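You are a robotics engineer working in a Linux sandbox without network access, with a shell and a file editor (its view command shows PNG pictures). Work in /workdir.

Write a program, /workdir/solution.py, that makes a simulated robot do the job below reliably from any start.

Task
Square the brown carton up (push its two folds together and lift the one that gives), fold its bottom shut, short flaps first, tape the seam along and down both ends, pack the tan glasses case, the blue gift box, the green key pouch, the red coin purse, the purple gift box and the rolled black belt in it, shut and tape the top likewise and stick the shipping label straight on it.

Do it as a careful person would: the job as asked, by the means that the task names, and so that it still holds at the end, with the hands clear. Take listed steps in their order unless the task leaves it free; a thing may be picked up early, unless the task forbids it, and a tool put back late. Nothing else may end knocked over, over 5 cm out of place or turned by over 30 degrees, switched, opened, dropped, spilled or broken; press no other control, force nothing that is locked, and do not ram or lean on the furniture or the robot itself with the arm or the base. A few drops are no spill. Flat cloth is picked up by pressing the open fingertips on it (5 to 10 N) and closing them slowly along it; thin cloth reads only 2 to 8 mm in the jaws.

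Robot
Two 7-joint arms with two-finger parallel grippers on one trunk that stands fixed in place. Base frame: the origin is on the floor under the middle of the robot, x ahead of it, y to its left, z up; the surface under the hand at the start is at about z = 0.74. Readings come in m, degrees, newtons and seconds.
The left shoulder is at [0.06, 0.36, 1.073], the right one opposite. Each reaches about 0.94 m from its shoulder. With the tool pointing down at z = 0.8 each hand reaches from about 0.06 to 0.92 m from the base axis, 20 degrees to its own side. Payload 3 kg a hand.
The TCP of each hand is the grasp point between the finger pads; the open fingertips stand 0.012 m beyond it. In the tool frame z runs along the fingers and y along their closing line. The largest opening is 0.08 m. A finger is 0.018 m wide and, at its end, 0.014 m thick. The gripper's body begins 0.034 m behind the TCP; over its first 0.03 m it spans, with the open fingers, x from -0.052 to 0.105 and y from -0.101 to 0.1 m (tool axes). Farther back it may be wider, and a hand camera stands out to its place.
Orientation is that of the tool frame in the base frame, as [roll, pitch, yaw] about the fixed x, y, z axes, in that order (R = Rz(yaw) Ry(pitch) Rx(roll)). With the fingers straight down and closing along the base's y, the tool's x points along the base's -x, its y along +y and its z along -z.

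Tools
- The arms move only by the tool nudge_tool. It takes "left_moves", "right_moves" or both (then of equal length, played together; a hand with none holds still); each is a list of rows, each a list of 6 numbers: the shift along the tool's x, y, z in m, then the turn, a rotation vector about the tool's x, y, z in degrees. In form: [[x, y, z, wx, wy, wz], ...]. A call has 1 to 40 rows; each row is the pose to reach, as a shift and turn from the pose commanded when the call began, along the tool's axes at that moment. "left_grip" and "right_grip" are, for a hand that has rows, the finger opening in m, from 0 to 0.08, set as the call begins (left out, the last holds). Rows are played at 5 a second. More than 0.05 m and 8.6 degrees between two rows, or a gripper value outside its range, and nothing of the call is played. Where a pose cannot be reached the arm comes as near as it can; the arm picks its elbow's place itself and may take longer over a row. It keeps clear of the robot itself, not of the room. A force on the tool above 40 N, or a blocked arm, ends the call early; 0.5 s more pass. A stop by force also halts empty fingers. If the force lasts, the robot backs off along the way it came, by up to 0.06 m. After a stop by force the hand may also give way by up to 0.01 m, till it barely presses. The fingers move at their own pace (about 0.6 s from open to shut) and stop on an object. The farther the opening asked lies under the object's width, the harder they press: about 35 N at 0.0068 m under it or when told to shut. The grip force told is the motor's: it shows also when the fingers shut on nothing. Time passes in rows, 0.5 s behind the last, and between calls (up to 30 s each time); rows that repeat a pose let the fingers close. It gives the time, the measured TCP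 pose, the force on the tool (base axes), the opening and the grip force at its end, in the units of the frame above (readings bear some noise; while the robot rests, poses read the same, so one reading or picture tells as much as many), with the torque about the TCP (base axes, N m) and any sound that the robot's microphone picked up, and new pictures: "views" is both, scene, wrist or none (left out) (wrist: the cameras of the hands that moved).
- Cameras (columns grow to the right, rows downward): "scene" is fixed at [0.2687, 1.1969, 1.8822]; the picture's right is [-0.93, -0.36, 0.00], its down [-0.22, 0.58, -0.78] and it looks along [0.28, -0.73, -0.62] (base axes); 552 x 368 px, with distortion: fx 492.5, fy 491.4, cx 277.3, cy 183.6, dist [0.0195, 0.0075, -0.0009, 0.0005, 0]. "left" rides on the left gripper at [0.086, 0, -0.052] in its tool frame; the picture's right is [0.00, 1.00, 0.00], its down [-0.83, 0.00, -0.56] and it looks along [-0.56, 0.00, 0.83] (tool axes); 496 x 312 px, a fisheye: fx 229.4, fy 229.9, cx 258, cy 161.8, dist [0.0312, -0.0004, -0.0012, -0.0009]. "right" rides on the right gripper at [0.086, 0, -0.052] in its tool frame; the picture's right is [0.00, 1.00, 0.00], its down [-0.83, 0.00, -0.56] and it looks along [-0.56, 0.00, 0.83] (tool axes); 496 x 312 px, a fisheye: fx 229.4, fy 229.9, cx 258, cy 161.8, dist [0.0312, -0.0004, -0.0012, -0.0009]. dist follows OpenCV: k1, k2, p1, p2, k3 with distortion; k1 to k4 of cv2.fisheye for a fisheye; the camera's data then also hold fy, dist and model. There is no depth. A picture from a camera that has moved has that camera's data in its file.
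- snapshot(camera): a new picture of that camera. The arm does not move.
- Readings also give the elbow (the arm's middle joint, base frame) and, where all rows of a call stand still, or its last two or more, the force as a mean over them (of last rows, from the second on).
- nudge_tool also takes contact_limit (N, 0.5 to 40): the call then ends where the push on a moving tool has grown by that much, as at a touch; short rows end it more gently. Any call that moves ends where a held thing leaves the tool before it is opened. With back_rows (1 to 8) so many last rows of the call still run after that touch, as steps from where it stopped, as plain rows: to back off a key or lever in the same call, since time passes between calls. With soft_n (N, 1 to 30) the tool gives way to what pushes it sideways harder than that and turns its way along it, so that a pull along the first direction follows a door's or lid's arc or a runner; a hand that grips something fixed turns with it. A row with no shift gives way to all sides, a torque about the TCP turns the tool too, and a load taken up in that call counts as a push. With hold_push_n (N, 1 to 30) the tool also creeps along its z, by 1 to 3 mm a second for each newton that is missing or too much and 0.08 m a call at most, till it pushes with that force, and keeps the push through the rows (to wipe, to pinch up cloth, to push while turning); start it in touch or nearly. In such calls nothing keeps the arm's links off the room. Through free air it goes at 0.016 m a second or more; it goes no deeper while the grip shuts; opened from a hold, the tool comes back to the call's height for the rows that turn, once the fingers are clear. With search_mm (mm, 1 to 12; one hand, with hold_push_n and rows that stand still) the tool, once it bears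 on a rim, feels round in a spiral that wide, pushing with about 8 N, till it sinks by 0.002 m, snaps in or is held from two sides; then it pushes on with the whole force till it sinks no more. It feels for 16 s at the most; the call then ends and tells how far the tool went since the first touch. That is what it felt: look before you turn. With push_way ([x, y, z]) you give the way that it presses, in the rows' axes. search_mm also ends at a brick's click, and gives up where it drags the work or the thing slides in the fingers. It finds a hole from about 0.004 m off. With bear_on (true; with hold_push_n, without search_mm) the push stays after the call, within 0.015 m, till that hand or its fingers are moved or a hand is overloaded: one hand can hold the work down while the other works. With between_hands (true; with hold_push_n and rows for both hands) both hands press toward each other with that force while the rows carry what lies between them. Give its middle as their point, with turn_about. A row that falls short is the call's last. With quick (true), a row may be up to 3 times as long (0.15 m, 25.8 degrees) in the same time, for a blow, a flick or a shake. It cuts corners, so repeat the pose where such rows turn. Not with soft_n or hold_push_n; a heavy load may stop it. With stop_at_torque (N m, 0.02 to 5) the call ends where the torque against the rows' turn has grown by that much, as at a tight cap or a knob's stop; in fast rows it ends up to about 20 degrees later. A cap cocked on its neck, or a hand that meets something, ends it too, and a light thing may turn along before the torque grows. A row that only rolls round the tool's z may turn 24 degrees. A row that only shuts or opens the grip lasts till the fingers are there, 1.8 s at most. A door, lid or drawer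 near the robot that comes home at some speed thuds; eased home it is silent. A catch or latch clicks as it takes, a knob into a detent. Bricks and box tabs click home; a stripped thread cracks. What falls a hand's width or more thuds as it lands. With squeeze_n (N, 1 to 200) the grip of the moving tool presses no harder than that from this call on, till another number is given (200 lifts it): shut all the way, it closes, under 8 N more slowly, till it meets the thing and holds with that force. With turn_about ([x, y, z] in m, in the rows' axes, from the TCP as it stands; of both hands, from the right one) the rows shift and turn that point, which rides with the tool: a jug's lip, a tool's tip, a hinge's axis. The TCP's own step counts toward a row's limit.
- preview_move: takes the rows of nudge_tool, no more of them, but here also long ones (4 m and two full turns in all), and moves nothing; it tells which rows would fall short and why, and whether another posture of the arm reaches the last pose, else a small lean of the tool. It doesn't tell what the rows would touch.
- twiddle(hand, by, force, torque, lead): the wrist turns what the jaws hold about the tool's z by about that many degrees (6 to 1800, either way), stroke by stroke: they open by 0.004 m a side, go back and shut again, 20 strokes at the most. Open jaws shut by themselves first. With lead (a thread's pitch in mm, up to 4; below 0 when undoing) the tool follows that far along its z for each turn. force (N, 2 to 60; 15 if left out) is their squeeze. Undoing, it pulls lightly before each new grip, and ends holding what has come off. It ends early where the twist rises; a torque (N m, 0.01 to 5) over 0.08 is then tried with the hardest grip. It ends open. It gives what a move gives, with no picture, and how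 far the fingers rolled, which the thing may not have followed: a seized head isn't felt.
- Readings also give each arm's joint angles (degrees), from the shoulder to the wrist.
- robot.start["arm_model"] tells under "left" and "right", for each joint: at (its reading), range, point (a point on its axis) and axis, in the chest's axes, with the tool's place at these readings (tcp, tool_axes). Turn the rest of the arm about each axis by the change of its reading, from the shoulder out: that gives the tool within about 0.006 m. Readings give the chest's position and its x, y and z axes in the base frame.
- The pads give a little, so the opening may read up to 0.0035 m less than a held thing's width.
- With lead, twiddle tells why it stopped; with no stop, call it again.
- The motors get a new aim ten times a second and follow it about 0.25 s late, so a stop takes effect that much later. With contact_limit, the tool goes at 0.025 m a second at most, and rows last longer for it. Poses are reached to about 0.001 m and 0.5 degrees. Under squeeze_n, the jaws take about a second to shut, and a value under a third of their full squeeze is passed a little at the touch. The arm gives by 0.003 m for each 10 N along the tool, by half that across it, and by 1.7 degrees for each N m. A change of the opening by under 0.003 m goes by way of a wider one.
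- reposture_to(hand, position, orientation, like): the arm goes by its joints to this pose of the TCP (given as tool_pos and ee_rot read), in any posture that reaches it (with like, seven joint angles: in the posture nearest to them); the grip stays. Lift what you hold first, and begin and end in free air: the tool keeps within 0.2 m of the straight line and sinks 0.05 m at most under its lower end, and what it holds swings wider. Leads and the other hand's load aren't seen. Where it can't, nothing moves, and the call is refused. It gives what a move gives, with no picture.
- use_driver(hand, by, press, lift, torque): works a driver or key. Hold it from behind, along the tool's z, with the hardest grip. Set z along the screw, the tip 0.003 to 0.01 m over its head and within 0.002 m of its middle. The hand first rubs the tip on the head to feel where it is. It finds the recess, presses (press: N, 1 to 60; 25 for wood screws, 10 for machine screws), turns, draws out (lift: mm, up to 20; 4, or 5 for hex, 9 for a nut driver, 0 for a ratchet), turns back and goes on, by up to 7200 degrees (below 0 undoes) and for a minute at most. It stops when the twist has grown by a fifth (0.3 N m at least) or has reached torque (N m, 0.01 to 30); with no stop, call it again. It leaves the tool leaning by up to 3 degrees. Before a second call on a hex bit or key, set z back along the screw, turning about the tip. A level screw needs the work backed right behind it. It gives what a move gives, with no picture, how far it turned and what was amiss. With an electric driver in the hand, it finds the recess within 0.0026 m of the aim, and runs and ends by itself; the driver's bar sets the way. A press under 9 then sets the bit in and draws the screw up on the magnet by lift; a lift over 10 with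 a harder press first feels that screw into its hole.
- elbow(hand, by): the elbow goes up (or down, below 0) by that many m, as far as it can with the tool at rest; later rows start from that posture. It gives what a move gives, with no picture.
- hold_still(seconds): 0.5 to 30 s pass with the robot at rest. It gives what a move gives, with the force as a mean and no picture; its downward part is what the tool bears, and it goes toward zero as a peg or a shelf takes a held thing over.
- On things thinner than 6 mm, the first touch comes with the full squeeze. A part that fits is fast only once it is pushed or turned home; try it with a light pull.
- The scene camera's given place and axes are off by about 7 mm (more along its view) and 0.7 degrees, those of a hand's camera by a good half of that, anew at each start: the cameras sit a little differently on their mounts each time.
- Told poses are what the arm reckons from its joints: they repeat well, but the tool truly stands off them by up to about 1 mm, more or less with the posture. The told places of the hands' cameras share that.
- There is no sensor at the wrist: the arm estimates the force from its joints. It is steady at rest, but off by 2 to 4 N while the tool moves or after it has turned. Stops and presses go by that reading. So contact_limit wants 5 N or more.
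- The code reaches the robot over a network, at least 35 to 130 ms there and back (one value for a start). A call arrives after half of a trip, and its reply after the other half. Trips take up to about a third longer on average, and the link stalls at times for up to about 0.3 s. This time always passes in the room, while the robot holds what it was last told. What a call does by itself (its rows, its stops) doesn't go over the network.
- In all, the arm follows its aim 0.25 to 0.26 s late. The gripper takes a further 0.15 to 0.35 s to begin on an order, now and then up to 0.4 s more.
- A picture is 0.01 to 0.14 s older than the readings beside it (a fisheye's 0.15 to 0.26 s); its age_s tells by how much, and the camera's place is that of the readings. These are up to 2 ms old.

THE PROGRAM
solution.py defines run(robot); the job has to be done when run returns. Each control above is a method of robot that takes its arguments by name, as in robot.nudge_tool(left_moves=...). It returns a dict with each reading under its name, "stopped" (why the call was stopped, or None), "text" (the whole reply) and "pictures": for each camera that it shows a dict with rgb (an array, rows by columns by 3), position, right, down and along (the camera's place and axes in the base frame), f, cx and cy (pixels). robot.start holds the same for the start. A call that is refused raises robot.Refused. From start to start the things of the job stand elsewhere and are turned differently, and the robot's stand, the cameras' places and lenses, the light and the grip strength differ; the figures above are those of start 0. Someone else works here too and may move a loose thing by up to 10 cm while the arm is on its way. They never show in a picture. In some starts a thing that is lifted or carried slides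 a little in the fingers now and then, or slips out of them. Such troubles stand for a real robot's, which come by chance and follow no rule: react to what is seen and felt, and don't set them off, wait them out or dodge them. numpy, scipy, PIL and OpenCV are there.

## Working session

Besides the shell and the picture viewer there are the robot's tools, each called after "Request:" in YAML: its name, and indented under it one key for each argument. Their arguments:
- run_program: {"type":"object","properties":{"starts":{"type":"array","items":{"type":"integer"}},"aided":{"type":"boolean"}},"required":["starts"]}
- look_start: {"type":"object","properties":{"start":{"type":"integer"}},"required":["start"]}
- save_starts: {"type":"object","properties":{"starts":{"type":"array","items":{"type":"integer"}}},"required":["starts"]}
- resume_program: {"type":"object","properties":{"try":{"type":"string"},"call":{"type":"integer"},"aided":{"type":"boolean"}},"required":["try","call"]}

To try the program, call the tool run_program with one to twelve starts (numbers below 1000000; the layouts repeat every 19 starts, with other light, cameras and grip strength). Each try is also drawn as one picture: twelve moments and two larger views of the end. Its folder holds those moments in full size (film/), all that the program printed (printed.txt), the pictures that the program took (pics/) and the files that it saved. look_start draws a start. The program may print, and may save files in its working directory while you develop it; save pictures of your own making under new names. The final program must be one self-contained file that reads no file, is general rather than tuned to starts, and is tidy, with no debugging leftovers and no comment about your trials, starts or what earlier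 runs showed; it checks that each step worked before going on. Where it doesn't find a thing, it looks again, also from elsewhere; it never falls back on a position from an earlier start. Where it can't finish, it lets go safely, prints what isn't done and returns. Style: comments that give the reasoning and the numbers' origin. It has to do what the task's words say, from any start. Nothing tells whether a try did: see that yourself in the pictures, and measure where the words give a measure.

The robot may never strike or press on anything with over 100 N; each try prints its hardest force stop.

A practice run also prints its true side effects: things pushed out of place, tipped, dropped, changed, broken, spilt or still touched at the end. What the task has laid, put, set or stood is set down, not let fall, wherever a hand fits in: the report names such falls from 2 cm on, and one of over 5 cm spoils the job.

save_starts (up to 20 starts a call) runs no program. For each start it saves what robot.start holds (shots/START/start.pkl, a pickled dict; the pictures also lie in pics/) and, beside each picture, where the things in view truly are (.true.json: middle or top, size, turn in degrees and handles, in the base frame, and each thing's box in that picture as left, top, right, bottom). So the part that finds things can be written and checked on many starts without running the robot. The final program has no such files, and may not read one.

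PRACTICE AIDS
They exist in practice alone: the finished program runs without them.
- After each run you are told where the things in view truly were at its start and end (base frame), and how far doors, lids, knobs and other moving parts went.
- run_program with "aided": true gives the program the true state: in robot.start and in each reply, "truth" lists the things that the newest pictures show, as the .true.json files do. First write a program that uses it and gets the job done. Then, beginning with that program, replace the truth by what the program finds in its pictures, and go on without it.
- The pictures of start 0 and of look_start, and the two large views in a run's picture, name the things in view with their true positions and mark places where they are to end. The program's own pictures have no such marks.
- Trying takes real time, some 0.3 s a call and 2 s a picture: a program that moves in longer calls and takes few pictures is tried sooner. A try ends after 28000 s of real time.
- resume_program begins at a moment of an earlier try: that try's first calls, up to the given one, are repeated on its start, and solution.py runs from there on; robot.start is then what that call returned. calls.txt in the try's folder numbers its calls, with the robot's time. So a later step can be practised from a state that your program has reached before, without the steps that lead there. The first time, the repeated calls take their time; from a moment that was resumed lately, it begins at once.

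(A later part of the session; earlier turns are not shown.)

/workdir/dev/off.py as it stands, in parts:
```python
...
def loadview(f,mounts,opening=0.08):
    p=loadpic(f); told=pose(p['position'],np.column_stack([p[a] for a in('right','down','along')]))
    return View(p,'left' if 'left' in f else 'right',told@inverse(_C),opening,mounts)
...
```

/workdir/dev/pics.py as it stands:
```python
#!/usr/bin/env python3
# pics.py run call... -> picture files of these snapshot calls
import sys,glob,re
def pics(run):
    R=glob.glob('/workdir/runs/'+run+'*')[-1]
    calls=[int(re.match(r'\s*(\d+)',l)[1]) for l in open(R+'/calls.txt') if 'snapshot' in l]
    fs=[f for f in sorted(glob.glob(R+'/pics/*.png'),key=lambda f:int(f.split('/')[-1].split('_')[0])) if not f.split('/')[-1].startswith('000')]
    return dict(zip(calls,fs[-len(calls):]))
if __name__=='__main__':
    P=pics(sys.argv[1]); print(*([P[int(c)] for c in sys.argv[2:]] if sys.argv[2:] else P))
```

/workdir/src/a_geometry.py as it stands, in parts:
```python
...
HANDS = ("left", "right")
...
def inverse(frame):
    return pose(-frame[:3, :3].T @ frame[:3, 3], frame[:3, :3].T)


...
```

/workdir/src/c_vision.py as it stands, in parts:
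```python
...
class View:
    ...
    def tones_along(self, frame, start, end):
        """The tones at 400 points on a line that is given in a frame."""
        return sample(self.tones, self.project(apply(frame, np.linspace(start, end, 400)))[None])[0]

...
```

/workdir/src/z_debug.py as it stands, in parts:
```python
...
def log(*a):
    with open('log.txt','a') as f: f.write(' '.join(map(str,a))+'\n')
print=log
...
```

View /workdir/v/a.png

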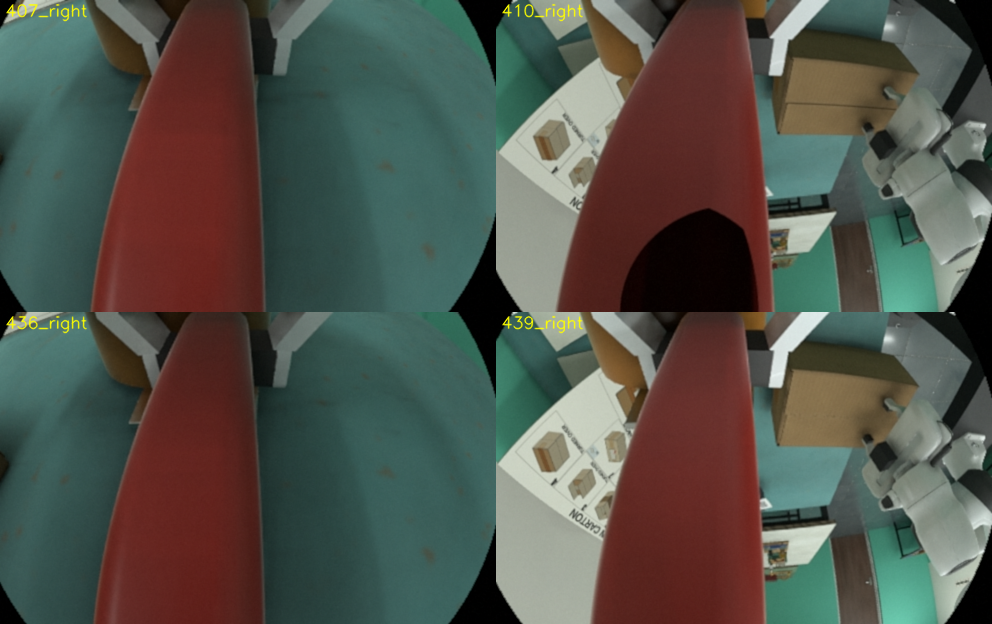

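```bash
cd /workdir && cat dev/t7.py; cat > dev/t7.py <<'E'
exec(open('/workdir/dev/off.py').read())
from pics import pics
M={h:np.zeros(6) for h in HANDS}
def hd(f,th):
    v=loadview(f,M,.022); tool=v.told@inverse(_C); S=[]
    for x in np.linspace(.052,.062,7):
        r=v.tones_along(tool,(x,-.04,-.014),(x,.04,-.014))[:,0]
        off=np.r_[True,r<np.median(r[170:190])-th,True]; i=np.flatnonzero(off); S.append((i[i>181].min()-i[i<=181].max()-1)/400)
    return .038*.022/(.08*np.median(S))
for R in sorted(glob.glob('runs/06[0-46]*')):
    L=open(R+'/log.txt').read().split('\n'); P=pics(R[5:]); o=[]
    for i,l in enumerate(L):
        if l.startswith('droop'):
            n=int(re.match(r' c(\d+)',[x for x in L[:i] if x.startswith(' c') and 'snap' not in x][-1])[1])
            b=n+1; a=max(k for k in P if k<n)
            o.append('/'.join('%.1f'%np.degrees((hd(P[a],t)-hd(P[b],t))/.062) for t in (.2,.3))+'(%.0f)'%(1000*hd(P[a],.3)))
    print(R,*o)
E
python3 dev/t7.py
```

```text
exec(open('/workdir/dev/off.py').read())
from pics import pics
class J(Job):
    def __init__(s,f):
        s.v=loadview(f,{h:np.zeros(6) for h in HANDS},.022); s.arms=type('A',(),dict(tool=lambda a,h: s.v.told@inverse(_C)))()
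    def look(s,h): return [s.v]
for R in sorted(glob.glob('/workdir/runs/06[0-9]*')):
    R=R.split('/')[-1]; P=pics(R); o=[]; L=open('/workdir/runs/%s/log.txt'%R).read().split('\n')
    for i,l in enumerate(L):
        if l.startswith('droop'):
            c=int(re.search(r'c(\d+) t',[x for x in L[i-2:i] if ' t' in x][-1])[1]); ks=sorted(P); k=ks.index(c+1)
            a,b=(J(P[q]).handle_distance() for q in ks[k-1:k+1]); o.append('%.0f:%.1f(%.1f)'%(a*1000,np.degrees((a-b)/.082),float(l.split()[1])))
    print(R,*o)
# visibility of the tape samples
v=loadview(P[2],{h:np.zeros(6) for h in HANDS}); T=v.told@inverse(_C)
for tool,lines in ((level(END,0,-130,0)@pose((-0.05,0,0.05),rot(Y,15)@DOWN),[((END,0,-.015),(END,0,-.035))]),(pose((-END-.05,0,.1),DOWN),[((.02,0,0),(.1,0,0)),((-.02,0,0),(-.11,0,0)),((-END,0,-.015),(-END,0,-.035))])):
    D=cv2.distanceTransform(np.pad(np.uint8(v.open),1)[:],cv2.DIST_L2,3)[1:-1,1:-1]
    for a,b in lines: print([int(sample(D,v.project(apply(T@inverse(tool)@shift(y=y),np.linspace(a,b,9)))[None]).min()) for y in(0,-.05,.05)])
runs/060_start133 3.5/2.5(45) 5.3/4.2(44) 4.4/3.7(45)
runs/060_start137
runs/060_start140 3.3/2.7(46)
runs/060_start143 2.2/1.7(45) 0.5/0.0(45)
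runs/061_start156 3.7/2.2(45)
runs/061_start159 3.3/1.8(46)
runs/062_start175 2.6/2.1(44) 1.4/1.3(45)
runs/062_start178 4.6/2.6(45) 3.6/2.5(45)
runs/063_start153 2.1/1.2(44) 1.7/1.2(44) 1.2/0.8(43) 1.2/1.2(43)
runs/063_start155 2.1/1.3(39) 2.6/1.9(39) 3.2/2.4(38) 2.5/2.0(40) 2.3/1.6(39)
runs/063_start161 2.9/2.3(46) 2.5/1.9(47) 3.4/2.3(47) 1.9/1.8(46) 3.3/3.2(47)
runs/063_start169 -12.9/-18.1(10) -1.3/-0.4(31) -2.1/-1.4(29) -18.1/-16.6(10) -14.5/-19.0(10)
runs/064_start153 2.0/2.0(43) 1.3/0.8(44)
runs/064_start169 -2.1/-1.6(29)
runs/066_start169 -2.6/-1.9(28) 2.1/2.9(29) -2.3/-1.8(29)
runs/066_start195
runs/066_start198 -31.9/-30.6(10) -3.5/-25.7(16)
runs/066_start202 2.4/1.7(52) 3.0/1.7(52)
```

```bash
cd /workdir; wc -l src/*.py; grep -n "def handle_distance" -A60 src/h_job.py | head -130; cat dev/t7.py
```

```text
   105 src/a_geometry.py
   131 src/b_things.py
   245 src/c_vision.py
   213 src/d_arms.py
   152 src/e_motions.py
   316 src/f_plan.py
   176 src/g_bench.py
   751 src/h_job.py
    18 src/mk.py
   115 src/z_debug.py
  2222 total
357:    def handle_distance(self):
358-        """How far the held gun's handle is from the hand camera, by how wide it looks."""
359-        view, shares = self.look("right")[0], []
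360-        for x in np.linspace(0.076, 0.088, 7):      # lines 80 mm long and 38 mm below the camera
361-            redness = view.tones_along(self.arms.tool("right"), (x, -0.04, -0.014), (x, 0.04, -0.014))[:, 0]
362-            shares.append(np.mean(redness > np.percentile(redness, 88) - 0.45))     # card is 0.6 less red
363-        return 0.038 * GUN_HANDLE_WIDTH / (0.08 * np.median(shares))
364-
365-    def bring_to_station(self):
366-        """Slide the carton back if it has been dragged off the place where the gun reaches both ends."""
367-        self.watch_carton()
368-        if np.dot(apart(self.places[CARTON], self.station), (1, 0.002)) > 0.025:
369-            start, end = (place @ shift(z=self.middle) for place in (self.places[CARTON], self.station))
370-            self.park(*HANDS)
371-            self.travel({hand: start @ clamping_low(hand, 0.022) for hand in HANDS}, grip=0.07)
372-            self.clamp(both(start, clamping_low, [-0.004]))
373-            self.arms.move(both(end, clamping_low, [-0.004, 0.022]), step=0.01, turn=3)
374-            self.places[CARTON] = self.station
375-            self.park(*HANDS)
376-            self.watch_carton()
377-
378-    def raise_gun(self):
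379-        """Stand the gun up to the right of the far wall, from where it can pass behind the left hand.
380-
381-        While it is level its weight nearly turns it between the pads, so it is carried gently, and a
382-        turn is allowed for if it is more than the 3 degrees by which the measure may be off.
383-        """
384-        lying_flat = self.handle_distance()
385-        self.arms.move({"right": shift(z=0.05) @ self.arms.aim["right"]}, step=0.007)
386-        beside = shift(-0.02, -0.22) @ self.long_creases() @ taping(ON_WALL + 0.02, 0.03, 0)
387-        self.travel({"right": beside}, GUN_LOAD, 0.016, 5)
388-        droop = np.degrees((lying_flat - self.handle_distance()) / 0.082)
389-        if abs(droop) > 12:
390-            raise Trouble("the tape gun has turned in the fingers")
391-        self.droop = droop if abs(droop) > 3 else 0
392-
393-    def gun_at(self, x, z, lean):
394-        return self.long_creases() @ taping(x, z, lean) @ pose(rotation=rot(Y, -self.droop))
395-
396-    def roll(self, *places, step=0.004):
397-        self.arms.move({"right": [self.gun_at(*place) for place in places]}, step=step, turn=5)
398-
399-    def tape_far_wall(self):
400-        self.roll((ON_WALL + 0.016, 0.03, 1), (ON_WALL + 0.013, -TAPE_LEG, 1), step=0.04)
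401-        self.arms.sounds = ""
402-        # Arm and carton give about 13 mm before the tape's end takes; a softer try leaves no mark.
403-        for x in ON_WALL - np.arange(0.013, 0.026, 0.003):
404-            self.roll((x + 0.012, -TAPE_LEG, 1), step=0.01)
405-            self.roll((x, -TAPE_LEG, 1), (x, -0.028, 1))
406-            if "rip" in self.arms.sounds:
407-                break
408-        else:
409-            raise Trouble("no tape came off the roll on the far wall")
410-        self.roll((x - 0.002, -0.025, 1), (x - 0.003, -0.004, 1))
411-
412-    def tape_seam(self):
413-        # Round both edges the roller stays clear of the card, where it would catch; the tape wraps by itself.
414-        self.roll((ON_WALL, 0, 1), (END + 0.011, 0.008, 1), (END + 0.005, 0.016, 1),
415-                  (END - 0.004, 0.02, 1), (END - 0.014, 0.021, 0))
416-        heights = np.arange(0.018, 0.002, -0.001)
417-        z = heights[self.press("right", [self.gun_at(END - 0.014, height, 0) for height in heights], Z, 5)]
exec(open('/workdir/dev/off.py').read())
from pics import pics
M={h:np.zeros(6) for h in HANDS}
def hd(f,th):
    v=loadview(f,M,.022); tool=v.told@inverse(_C); S=[]
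    for x in np.linspace(.052,.062,7):
        r=v.tones_along(tool,(x,-.04,-.014),(x,.04,-.014))[:,0]
        off=np.r_[True,r<np.median(r[170:190])-th,True]; i=np.flatnonzero(off); S.append((i[i>181].min()-i[i<=181].max()-1)/400)
    return .038*.022/(.08*np.median(S))
for R in sorted(glob.glob('runs/06[0-46]*')):
    L=open(R+'/log.txt').read().split('\n'); P=pics(R[5:]); o=[]
    for i,l in enumerate(L):
        if l.startswith('droop'):
            n=int(re.match(r' c(\d+)',[x for x in L[:i] if x.startswith(' c') and 'snap' not in x][-1])[1])
            b=n+1; a=max(k for k in P if k<n)
            o.append('/'.join('%.1f'%np.degrees((hd(P[a],t)-hd(P[b],t))/.062) for t in (.2,.3))+'(%.0f)'%(1000*hd(P[a],.3)))
    print(R,*o)
```

```bash
cd /workdir; cat src/a_geometry.py src/b_things.py src/c_vision.py
```

```text
"""Erect a flat carton, tape its bottom, pack six things, tape its top and label it.

Lengths are in m, angles in degrees, forces in N; a pose is a 4 x 4 matrix in the base frame.
Every place comes from the hand cameras: models of known size are fitted to the outlines in
the pictures, and each thing is looked at again just before it is touched.
"""
from contextlib import suppress
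from functools import partial
from itertools import islice, product
from typing import NamedTuple

import cv2
import numpy as np
from scipy.ndimage import binary_fill_holes
from scipy.optimize import least_squares
from scipy.spatial import ConvexHull
from scipy.spatial.transform import Rotation

# ---------------------------------------------------------------------------- geometry

X, Y, Z = np.eye(3)
DOWN = np.diag([-1.0, 1.0, -1.0])       # fingers down, closing along y, camera toward the robot
HANDS = ("left", "right")
SIDE = {"left": 1, "right": -1}
OTHER = {"left": "right", "right": "left"}
TABLE = 0.74
TIP = 0.012                             # the fingertips stand this far beyond the TCP
FINGER_HALF_WIDTH = 0.009
FINGER_THICKNESS = 0.014


class Trouble(Exception):
    """A step did not work; the text says what was seen or felt."""


def rot(axis, degrees):
    return cv2.Rodrigues(axis * np.radians(degrees))[0]


def pose(position=(0, 0, 0), rotation=np.eye(3)):
    result = np.eye(4)
    result[:3, :3], result[:3, 3] = rotation, position
    return result


def shift(x=0.0, y=0.0, z=0.0):
    return pose((x, y, z))


def level(x, y, yaw, z=TABLE):
    """The pose of something that stands level."""
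    c, s = np.cos(np.radians(yaw)), np.sin(np.radians(yaw))
    return np.array([[c, -s, 0, x], [s, c, 0, y], [0, 0, 1, z], [0, 0, 0, 1]])


def at(place, rotation, point=(0, 0, TIP)):
    """The tool pose that brings a point of the tool to a place."""
    return pose(np.asarray(place, float) - rotation @ np.asarray(point, float), rotation)


def apply(frame, points):
    return np.asarray(points, float) @ frame[:3, :3].T + frame[:3, 3]


def inverse(frame):
    return pose(-frame[:3, :3].T @ frame[:3, 3], frame[:3, :3].T)


def turn_vector(rotation):
    return cv2.Rodrigues(np.ascontiguousarray(rotation))[0].ravel()


def between(a, b, share):
    turn = cv2.Rodrigues(turn_vector(a[:3, :3].T @ b[:3, :3]) * share)[0]
    return pose(a[:3, 3] * (1 - share) + b[:3, 3] * share, a[:3, :3] @ turn)


def apart(a, b):
    """Distance and angle between two poses."""
    return (np.linalg.norm(a[:3, 3] - b[:3, 3]),
            np.degrees(np.linalg.norm(turn_vector(a[:3, :3].T @ b[:3, :3]))))


def steps_needed(a, b, step, turn):
    distance, angle = apart(a, b)
    return max(1, int(np.ceil(max(distance / step, angle / turn) - 1e-6)))


def wrap(degrees, period=360):
    return (degrees + period / 2) % period - period / 2


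def sweep(start, end, step):
    """Evenly spaced values from start to end, both included, at most step apart."""
    return np.linspace(start, end, int(np.ceil(abs(end - start) / step)) + 1)


def sin(degrees):
    return np.sin(np.radians(degrees))


def cos(degrees):
    return np.cos(np.radians(degrees))


# ---------------------------------------------------------------------------- the things
# All sizes in this section are measured on the things themselves.

def rectangle(x0, x1, y0, y1):
    return np.array([[x0, y0], [x1, y0], [x1, y1], [x0, y1]], float)


def rounded(length, width, radius, x=0.0, y=0.0):
    """A rectangle with round corners; a disc if both sides are twice the radius."""
    angles = np.arange(9, 360, 18)
    ring = np.column_stack([cos(angles), sin(angles)])
    return radius * ring + np.sign(ring) * [length / 2 - radius, width / 2 - radius] + [x, y]


def disc(x, y, radius):
    return rounded(2 * radius, 2 * radius, radius, x, y)


def prism(outline, z0, z1):
    """A convex part, as its lower and upper ring of corners."""
    return np.array([np.column_stack([outline, np.full(len(outline), z)]) for z in (z0, z1)])


class Shape:
    """Convex parts that share their colours, with sample points along their edges.

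    heights are those at which the whole ground plan lies within the thing.
    """

    def __init__(self, colours, heights, parts, spacing=0.005):
        self.colours, self.heights, self.parts = colours, heights, parts
        points, tangents = [], []
        for low, high in parts:
            for starts, ends in ((low, np.roll(low, 1, 0)), (high, np.roll(high, 1, 0)), (low, high)):
                for start, end in zip(starts, ends):
                    length = np.linalg.norm(end - start)
                    count = int(length / spacing + 0.7)
                    points += [start + (end - start) * (i + 0.5) / count for i in range(count)]
                    tangents += [(end - start) / length] * count
        self.points, self.tangents = np.array(points), np.array(tangents)


class Item:
    """A thing to pack. Its frame lies on the table under its middle, x along its length."""

    def __init__(self, colours, length, width, height, padded=False):
        self.length, self.width, self.height = length, width, height
        self.round, self.padded = length == width, padded
        self.grip_height = 0.8 * height     # so high that the fingertips stay off the floor in a tilt
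        if padded:                          # its rounded cover looks 2 mm larger all round than it grips
            part = prism(rounded(length + 0.004, width + 0.004, 0.013), 0.004, height - 0.004)
        elif self.round:
            part = prism(disc(0, 0, width / 2), 0, height)
        elif length == height:              # a round thing on its rim
            part = prism(disc(0, height / 2, height / 2), -width / 2, width / 2)[..., [0, 2, 1]]
        else:
            part = prism(rectangle(-length / 2, length / 2, -width / 2, width / 2), 0, height)
        self.shape = Shape(colours, (0.25 * height, 0.75 * height), [part], 0.004)


CASE, PURSE, BELT = "tan glasses case", "red coin purse", "rolled black belt"
BLUE, GREEN, PURPLE = "blue gift box", "green key pouch", "purple gift box"
CARTON, GUN, LABEL = "carton", "tape gun", "shipping label"
ITEMS = {
    GREEN: Item(["green"], 0.084, 0.040, 0.022, padded=True),
    PURSE: Item(["red"], 0.074, 0.050, 0.024, padded=True),
    CASE: Item(["tan", "tape", "card"], 0.134, 0.049, 0.032, padded=True),
    PURPLE: Item(["purple"], 0.070, 0.045, 0.028),
    BLUE: Item(["blue"], 0.095, 0.058, 0.022),
    BELT: Item(["dark", "beige"], 0.056, 0.056, 0.030),
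}
# What has slipped from the fingers may land on a narrow face; until it is laid flat it counts as another item.
ATTITUDES = {name: [name, f"{name} on its side", f"{name} on end"] for name in ITEMS}
ITEMS.update({attitude: Item(item.shape.colours, along, item.height, up, item.padded)
              for name, item in ITEMS.items()
              for attitude, along, up in zip(ATTITUDES[name][1:], (item.length, item.width), (item.width, item.length))})

# The gun lies on its side. It is gripped as near its heavy roll as the fingers fit; its frame is on
# the table under that place, x toward the roller. It is known by its red handle and hub.
GUN_GRIP = pose((0, 0, 0.029), DOWN)
GUN_HANDLE_WIDTH = 0.022
GUN_SHAPE = Shape(["red"], [0.042], [prism(rectangle(-0.120, 0.008, -0.011, 0.011), 0.015, 0.043),
                                     prism(disc(0.071, 0.026, 0.038), 0.053, 0.055)])

# The label's frame is on the table under its middle, x from its free end into the feeder.
LABEL_LENGTH, LABEL_WIDTH, FEEDER_HEIGHT = 0.114, 0.076, 0.075
LABEL_OUTLINE = rectangle(-LABEL_LENGTH / 2, LABEL_LENGTH / 2, -LABEL_WIDTH / 2, LABEL_WIDTH / 2)
LABEL_SHAPE = Shape(["white"], [FEEDER_HEIGHT], [prism(LABEL_OUTLINE, FEEDER_HEIGHT - 0.0002, FEEDER_HEIGHT)])

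# The carton: inner length and width, board, flaps, and the flaps' creases from the walls' middle.
LENGTH, WIDTH, BOARD, FLAP = 0.240, 0.170, 0.004, 0.085
SHORT_CREASE, LONG_CREASE = 0.047, 0.051
END, FLANK = LENGTH / 2 + BOARD, WIDTH / 2 + BOARD      # outer faces of the short and long walls
FLAP_END = LONG_CREASE + FLAP
FOLD = (LENGTH + WIDTH) / 2                             # the flat carton's folds from its middle
CARD = ["card", "tan", "tape", "beige"]                 # card looks richer in shadow, paler at a slant

# The flat carton's frame: x along its folds, away from the robot. The right fold is the higher.
FLAT_SHAPE = Shape(["card"], [0.007], [prism(rectangle(-FLAP_END, FLAP_END, -FOLD, 0.032), 0.010, 0.014),
                                       prism(rectangle(-0.132, 0.132, -FOLD, FOLD), 0.005, 0.008),
                                       prism(rectangle(-FLAP_END, FLAP_END, -0.032, FOLD), 0.0, 0.004)], 0.008)


def tube_shape(angle):
    """The opened carton lying on a long wall, its short walls at this angle to the table.

    As with the flat one, its frame is under the middle between the folds.
    """
    rise = WIDTH * np.array([-cos(angle), sin(angle)]) + [0, BOARD]
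    left, right = (np.array([side * (LENGTH / 2 + BOARD * sin(angle)) - rise[0] / 2, BOARD / 2]) for side in (1, -1))
    section = np.array([right, left, left + rise, right + rise])
    return Shape(CARD, (0.01, rise[1]), [np.roll(prism(section, -0.134, 0.134), 1, axis=2)], 0.008)


def box_shape(middle, short=None, long=None):
    """The standing carton, x along its seam, with the middle of its walls at this height.

    short and long are the angles of the upper flaps (0 upright, 90 shut), one for both or one for each,
    the one toward +x or +y first; None leaves them out.
    """
    parts = [prism(rectangle(-x, x, -y, y), 0.002, middle + LONG_CREASE)       # the walls leave the corners open
             for x, y in ((END, WIDTH / 2 - 0.001), (LENGTH / 2 - 0.001, FLANK))]
    for yaw, reach, half, crease, angle in ((0, END, WIDTH / 2, SHORT_CREASE, short),
                                            (90, FLANK, LENGTH / 2, LONG_CREASE, long)):
        if angle is not None:
            flap = prism(rectangle(-BOARD / 2, BOARD / 2, 0.002 - half, half - 0.002), 0, FLAP)
            parts += [apply(level(0, 0, yaw + turn, middle + crease) @ pose((reach - BOARD / 2, 0, 0), rot(Y, -bend)), flap)
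                      for turn, bend in zip((0, 180), np.broadcast_to(angle, 2))]
    return Shape(CARD, (0.01, middle + SHORT_CREASE), parts, 0.008)


# ---------------------------------------------------------------------------- vision

# Colours as (log red/green, log blue/green, log brightness), each less the table's own value,
# which takes out a camera's cast and exposure. They are medians over pictures of the things.
PALETTE = [
    ("table", 0.00, 0.00, 0.0), ("table", 0.03, 0.00, -0.6), ("wall", -0.35, -0.17, -0.1),
    ("card", 0.54, -0.31, 0.1), ("card", 0.57, -0.33, -0.7), ("beige", 0.44, -0.17, -0.3),
    ("tan", 0.70, -0.48, 0.0), ("tape", 0.71, -0.65, -0.2),
    ("red", 1.15, -0.09, -0.3), ("red", 0.90, -0.07, -0.5),
    ("blue", 0.03, 0.42, -0.5), ("blue", 0.15, 0.27, -0.2),
    ("green", -0.02, -0.24, -0.4), ("green", 0.00, -0.18, -0.9),
    ("purple", 0.60, 0.45, -0.4), ("purple", 0.55, 0.25, 0.0),
    ("dark", 0.38, -0.03, -0.6), ("dark", 0.30, 0.06, -1.1),
    ("grey", 0.33, 0.01, 0.1), ("white", 0.33, 0.02, 0.6),
]
COLOUR_NAMES = np.array([entry[0] for entry in PALETTE])
COLOUR_VALUES = np.array([entry[1:] for entry in PALETTE], np.float32)
COLOUR_WEIGHTS = np.float32([1, 1, 0.25])   # shadows change brightness four times as much as hue
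MAP_STEP = 0.004
MAP_X = np.arange(0.36, 1.10, MAP_STEP)     # the part of the room that the arms can reach
MAP_Y = np.arange(-0.90, 0.90, MAP_STEP)
MOUNT_SPREAD = np.array([0.004] * 3 + [np.radians(0.4)] * 3)    # as stated for a hand camera


def cells(points):
    """The rows and columns of the map that these points lie in."""
    return tuple(np.int32(np.clip((points[..., k] - axis[0]) / MAP_STEP, 0, len(axis) - 1))
                 for k, axis in enumerate((MAP_X, MAP_Y)))


def patches(mask):
    """The connected parts of a map, numbered from 1; what is under 28 mm across is left out."""
    return cv2.connectedComponents(cv2.morphologyEx(np.uint8(mask), cv2.MORPH_OPEN, np.ones((7, 7))))[1]


def sample(image, pixels):
    pixels = pixels.astype(np.float32)
    return cv2.remap(image, pixels[..., 0], pixels[..., 1], cv2.INTER_LINEAR)


def cast(points, eye, z):
    """Where the rays from the eye through these points meet the level z."""
    return eye[:2] + (points[:, :2] - eye[:2]) * ((eye[2] - z) / (eye[2] - points[:, 2:]))


class View:
    """A picture of a hand camera, its pixels sorted by colour."""

    def __init__(self, picture, hand, tool, opening, mounts):
        self.picture, self.hand, self.mounts = picture, hand, mounts
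        self.told = pose(picture["position"],
                         np.column_stack([picture[axis] for axis in ("right", "down", "along")]))
        self.rgb = cv2.GaussianBlur(np.float32(picture["rgb"]), (0, 0), 0.8)
        self.open = self.beside_fingers(tool, opening)
        log = np.log(self.rgb + 8)
        tones = np.dstack([log[..., 0] - log[..., 1], log[..., 2] - log[..., 1], log.mean(2)])
        self.tones = tones - self.table_tone(tones)
        misfit = [(((self.tones - value) * COLOUR_WEIGHTS) ** 2).sum(2) for value in COLOUR_VALUES]
        self.colour = np.argmin(misfit, 0)

    def beside_fingers(self, tool, opening):
        """1 where the picture shows the room: inside the lens's circle and off the fingers."""
        clear = np.uint8(self.rgb.max(2) > 7)
        for side, (z0, z1, inner, outer) in product((1, -1), ((-0.012, 0.014, -0.003, 0.017),
                                                              (-0.045, -0.012, 0.002, 0.029))):
            finger = prism(rectangle(-0.011, 0.011, side * (opening / 2 + inner),
                                     side * (opening / 2 + outer)), z0, z1)
            corners = self.project(apply(tool, finger.reshape(-1, 3)))
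            cv2.fillConvexPoly(clear, cv2.convexHull(np.int32(corners)), 0)
        return np.float32(clear)

    def table_tone(self, tones):
        """The table is the blue-green surface in front of the robot; the walls are a purer green."""
        grid = np.stack(np.meshgrid(np.arange(0.55, 1.0, 0.01), np.arange(-0.7, 0.7, 0.01), [TABLE]), -1)
        pixels = self.project(grid[:, :, 0])
        seen = sample(tones, pixels)[sample(self.open, pixels) > 0.99]
        teal = seen[(seen[:, 0] < -0.17) & (seen[:, 0] > -0.5) & (abs(seen[:, 1] + 0.04) < 0.13)]
        return np.median(teal, 0) if len(teal) > 20 else np.float32([-0.33, -0.05, 4.77])

    def camera(self):
        error = self.mounts[self.hand]
        return self.told @ pose(error[:3], cv2.Rodrigues(error[3:])[0])

    def project(self, points):
        """Pixels of base-frame points, by OpenCV's fisheye model."""
        local = apply(inverse(self.camera()), points)
        radius = np.hypot(local[..., 0], local[..., 1]) + 1e-12
        angle = np.minimum(np.arctan2(radius, local[..., 2]), 1.5)
        bent = angle * np.polyval(list(self.picture["dist"])[::-1] + [1], angle ** 2) / radius
        p = self.picture
        return local[..., :2] * bent[..., None] * [p["f"], p["fy"]] + [p["cx"], p["cy"]]

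    def trust(self, points):
        """How much this view counts for these points: the steeper it looks at them, the less is hidden."""
        ray = points - self.camera()[:3, 3]
        return (ray[..., 2] / np.linalg.norm(ray, axis=-1)) ** 6

    def mask(self, colours):
        return np.float32(np.isin(COLOUR_NAMES, colours)[self.colour])

    def region(self, colours):
        """Where a thing of these colours is, with its print and studs, and what is seen through it."""
        return np.float32(binary_fill_holes(cv2.morphologyEx(self.mask(colours), cv2.MORPH_CLOSE, np.ones((3, 3)))))

    def share(self, colours, points):
        """The share of the visible ones among these points that show one of the colours."""
        pixels = self.project(points)[None]
        visible = sample(self.open, pixels)
        return float((sample(self.mask(colours), pixels) * visible).sum() / max(visible.sum(), 1))

    def tones_along(self, frame, start, end):
        """The tones at 400 points on a line that is given in a frame."""
        return sample(self.tones, self.project(apply(frame, np.linspace(start, end, 400)))[None])[0]

    def outline(self, shape, place):
        """The shape's sample points that lie on its outline, their pixels and outward normals."""
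        eye = self.camera()[:3, 3]
        world = apply(place, shape.points)
        flat = cast(world, eye, TABLE)
        along = cast(apply(place, shape.points + 0.001 * shape.tangents), eye, TABLE) - flat
        across = along[:, ::-1] * [1, -1] / (np.linalg.norm(along, axis=1, keepdims=True) + 1e-12)
        hulls = [ConvexHull(cast(apply(place, part.reshape(-1, 3)), eye, TABLE), qhull_options="QJ").equations
                 for part in shape.parts]

        def outside(offset):
            probe = flat + offset * across
            return np.all([(probe @ h[:, :2].T + h[:, 2]).max(1) > 0 for h in hulls], 0)

        way = 1.0 * (outside(0.0004) & outside(0.01)) - (outside(-0.0004) & outside(-0.01))
        keep = way != 0
        pixels, ahead, beyond = (
            self.project(np.column_stack([spot, np.full(len(spot), TABLE)])[keep])
            for spot in (flat, flat + along, flat + 0.001 * way[:, None] * across))
        normals = (ahead - pixels)[:, ::-1] * [1, -1]
        normals *= (np.sign((normals * (beyond - pixels)).sum(1))
                    / (np.linalg.norm(normals, axis=1) + 1e-12))[:, None]
        return shape.points[keep], pixels, normals

    def edges(self, shape, place, reach):
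        """Look up to reach pixels across the outline for the step out of the shape's colours.

        Gives the points that found one, its pixels, the normals, and how many points were in view.
        """
        points, pixels, normals = self.outline(shape, place)
        reach = round(reach * max(1, 0.25 / apart(self.told, place)[0]))       # at least 1 mm for each pixel asked
        offsets = np.arange(-reach - 3, reach + 3.1, 0.5)
        lines = pixels[:, None] + offsets[:, None] * normals[:, None]
        rgb, own, clear = (sample(image, lines) for image in (self.rgb, self.region(shape.colours), self.open))

        def moved(values, by):
            return values[:, 6 + by:len(offsets) - 6 + by]

        # The colours 2 to 3 pixels to either side say which step is meant; its steepest place
        # says where it is, whatever the blur.
        gate = (np.maximum(moved(own, -4), moved(own, -6)) * (1 - np.maximum(moved(own, 4), moved(own, 6)))
                * moved(clear, -6) * moved(clear, 6))
        before, slope, after = (np.linalg.norm(moved(rgb, k + 1) - moved(rgb, k - 1), axis=2) for k in (-1, 0, 1))
        centre = offsets[6:-6]
        score = (gate > 0.5) * (slope >= before) * (slope >= after) * slope / (1 + (centre / reach) ** 2)
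        rows, best = np.arange(len(points)), score.argmax(1)
        a, b, c = before[rows, best], slope[rows, best], after[rows, best]
        offset = centre[best] + 0.25 * (a - c) / np.minimum(a - 2 * b + c, -1e-6)
        found = score[rows, best] > 2
        in_view = int((clear[:, len(offsets) // 2] > 0.99).sum())
        return points[found], (pixels + offset[:, None] * normals)[found], normals[found], in_view


def colour_map(views, colours, heights=(0,)):
    """A map of the table: how much each cell shows these colours at all these heights, and whether it is seen.

    With the heights of a thing's foot and top, just its ground plan is left of its outline.
    """
    grid = np.stack(np.meshgrid(np.add(heights, TABLE), MAP_X, MAP_Y, indexing="ij"), -1)[..., [1, 2, 0]]
    total, weights = 0, 0
    for view in views:
        mask = view.mask(colours) if "table" in colours else view.region(colours)
        layers = [view.project(layer) for layer in grid]
        own, seen = (np.min([sample(image, pixels) for pixels in layers], 0) for image in (mask, view.open))
        weight = seen * view.trust(grid[0])
        total, weights = total + weight * own, weights + weight
    return np.float32(total / (weights + 1e-9)), np.float32(weights > 1e-4)


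def search(views, shape, yaws, allowed, on_table=False):
    """Slide the shape's ground plan over the colour map. Gives (score, pose) for each yaw, the best first.

    The inside should have the shape's colours, and a 12 mm band around it should not; with
    on_table the band should show the table. The score is 1 at most.
    """
    own, seen = colour_map(views, shape.colours, shape.heights)
    foreign = own + 0.4 * (seen - colour_map(views, ["table"], shape.heights[-1:])[0]) if on_table else own

    def mean(image, kernel):
        total, count = (cv2.filter2D(i, -1, kernel, borderType=cv2.BORDER_CONSTANT) for i in (image, seen))
        return total / np.maximum(count, 0.7 * kernel.sum())

    found = []
    for yaw in yaws:
        corners = [apply(level(0, 0, yaw), part.reshape(-1, 3))[:, 1::-1] / MAP_STEP
                   for part in shape.parts if part[..., 2].min() < 0.08]       # flaps are no part of the ground plan
        half = int(max(abs(c).max() for c in corners)) + 6
        inside = np.zeros((2 * half + 1,) * 2, np.float32)
        for c in corners:
            cv2.fillConvexPoly(inside, cv2.convexHull(np.int32(np.round(c + half))), 1)
        band = cv2.dilate(inside, np.ones((9, 9))) - cv2.dilate(inside, np.ones((3, 3)))
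        score = np.where(allowed, mean(own, inside) - mean(foreign, band), -9)
        i, j = np.unravel_index(score.argmax(), score.shape)
        found.append((float(score[i, j]), level(MAP_X[i], MAP_Y[j], yaw)))
    return sorted(found, key=lambda option: -option[0])


def fit(views, things, reaches=(8, 4, 2), calibrate=False):
    """Move each (shape, pose) on its level until its outline lies on the edges in the views.

    With calibrate, the errors of the cameras' mounts are fitted too; views with differently turned
    hands tell them apart from the things' places. Gives the poses, and for each the share of its
    visible outline that found an edge.
    """
    shapes, places = zip(*things)
    mounts = views[0].mounts
    for reach in reaches:
        matches = [(view, k, *view.edges(shape, places[k], reach))
                   for view in views for k, shape in enumerate(shapes)]

        def moved(values):
            if calibrate:
                mounts.update(zip(HANDS, values[-12:].reshape(2, 6) * MOUNT_SPREAD))
            return [place @ level(*values[3 * k:3 * k + 3] * [0.001, 0.001, 1], 0)
                    for k, place in enumerate(places)]

        def misses(values):
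            now = moved(values)
            pixels = [((view.project(apply(now[k], points)) - found) * normals).sum(1)
                      for view, k, points, found, normals, _ in matches]
            return np.concatenate(pixels + [0.05 * values[:3 * len(places)], 2 * values[3 * len(places):]])

        start = np.zeros(3 * len(places))
        if calibrate:
            start = np.concatenate([start] + [mounts[hand] / MOUNT_SPREAD for hand in HANDS])
        places = moved(least_squares(misses, start, loss="soft_l1", f_scale=reach / 5, max_nfev=25).x)
    counts = np.zeros((len(places), 2))
    for view, k, points, _, _, in_view in matches:
        counts[k] += view.trust(places[k][:3, 3]) * np.array([len(points), in_view])
    return places, counts[:, 0] / np.maximum(counts[:, 1], 0.5)
```

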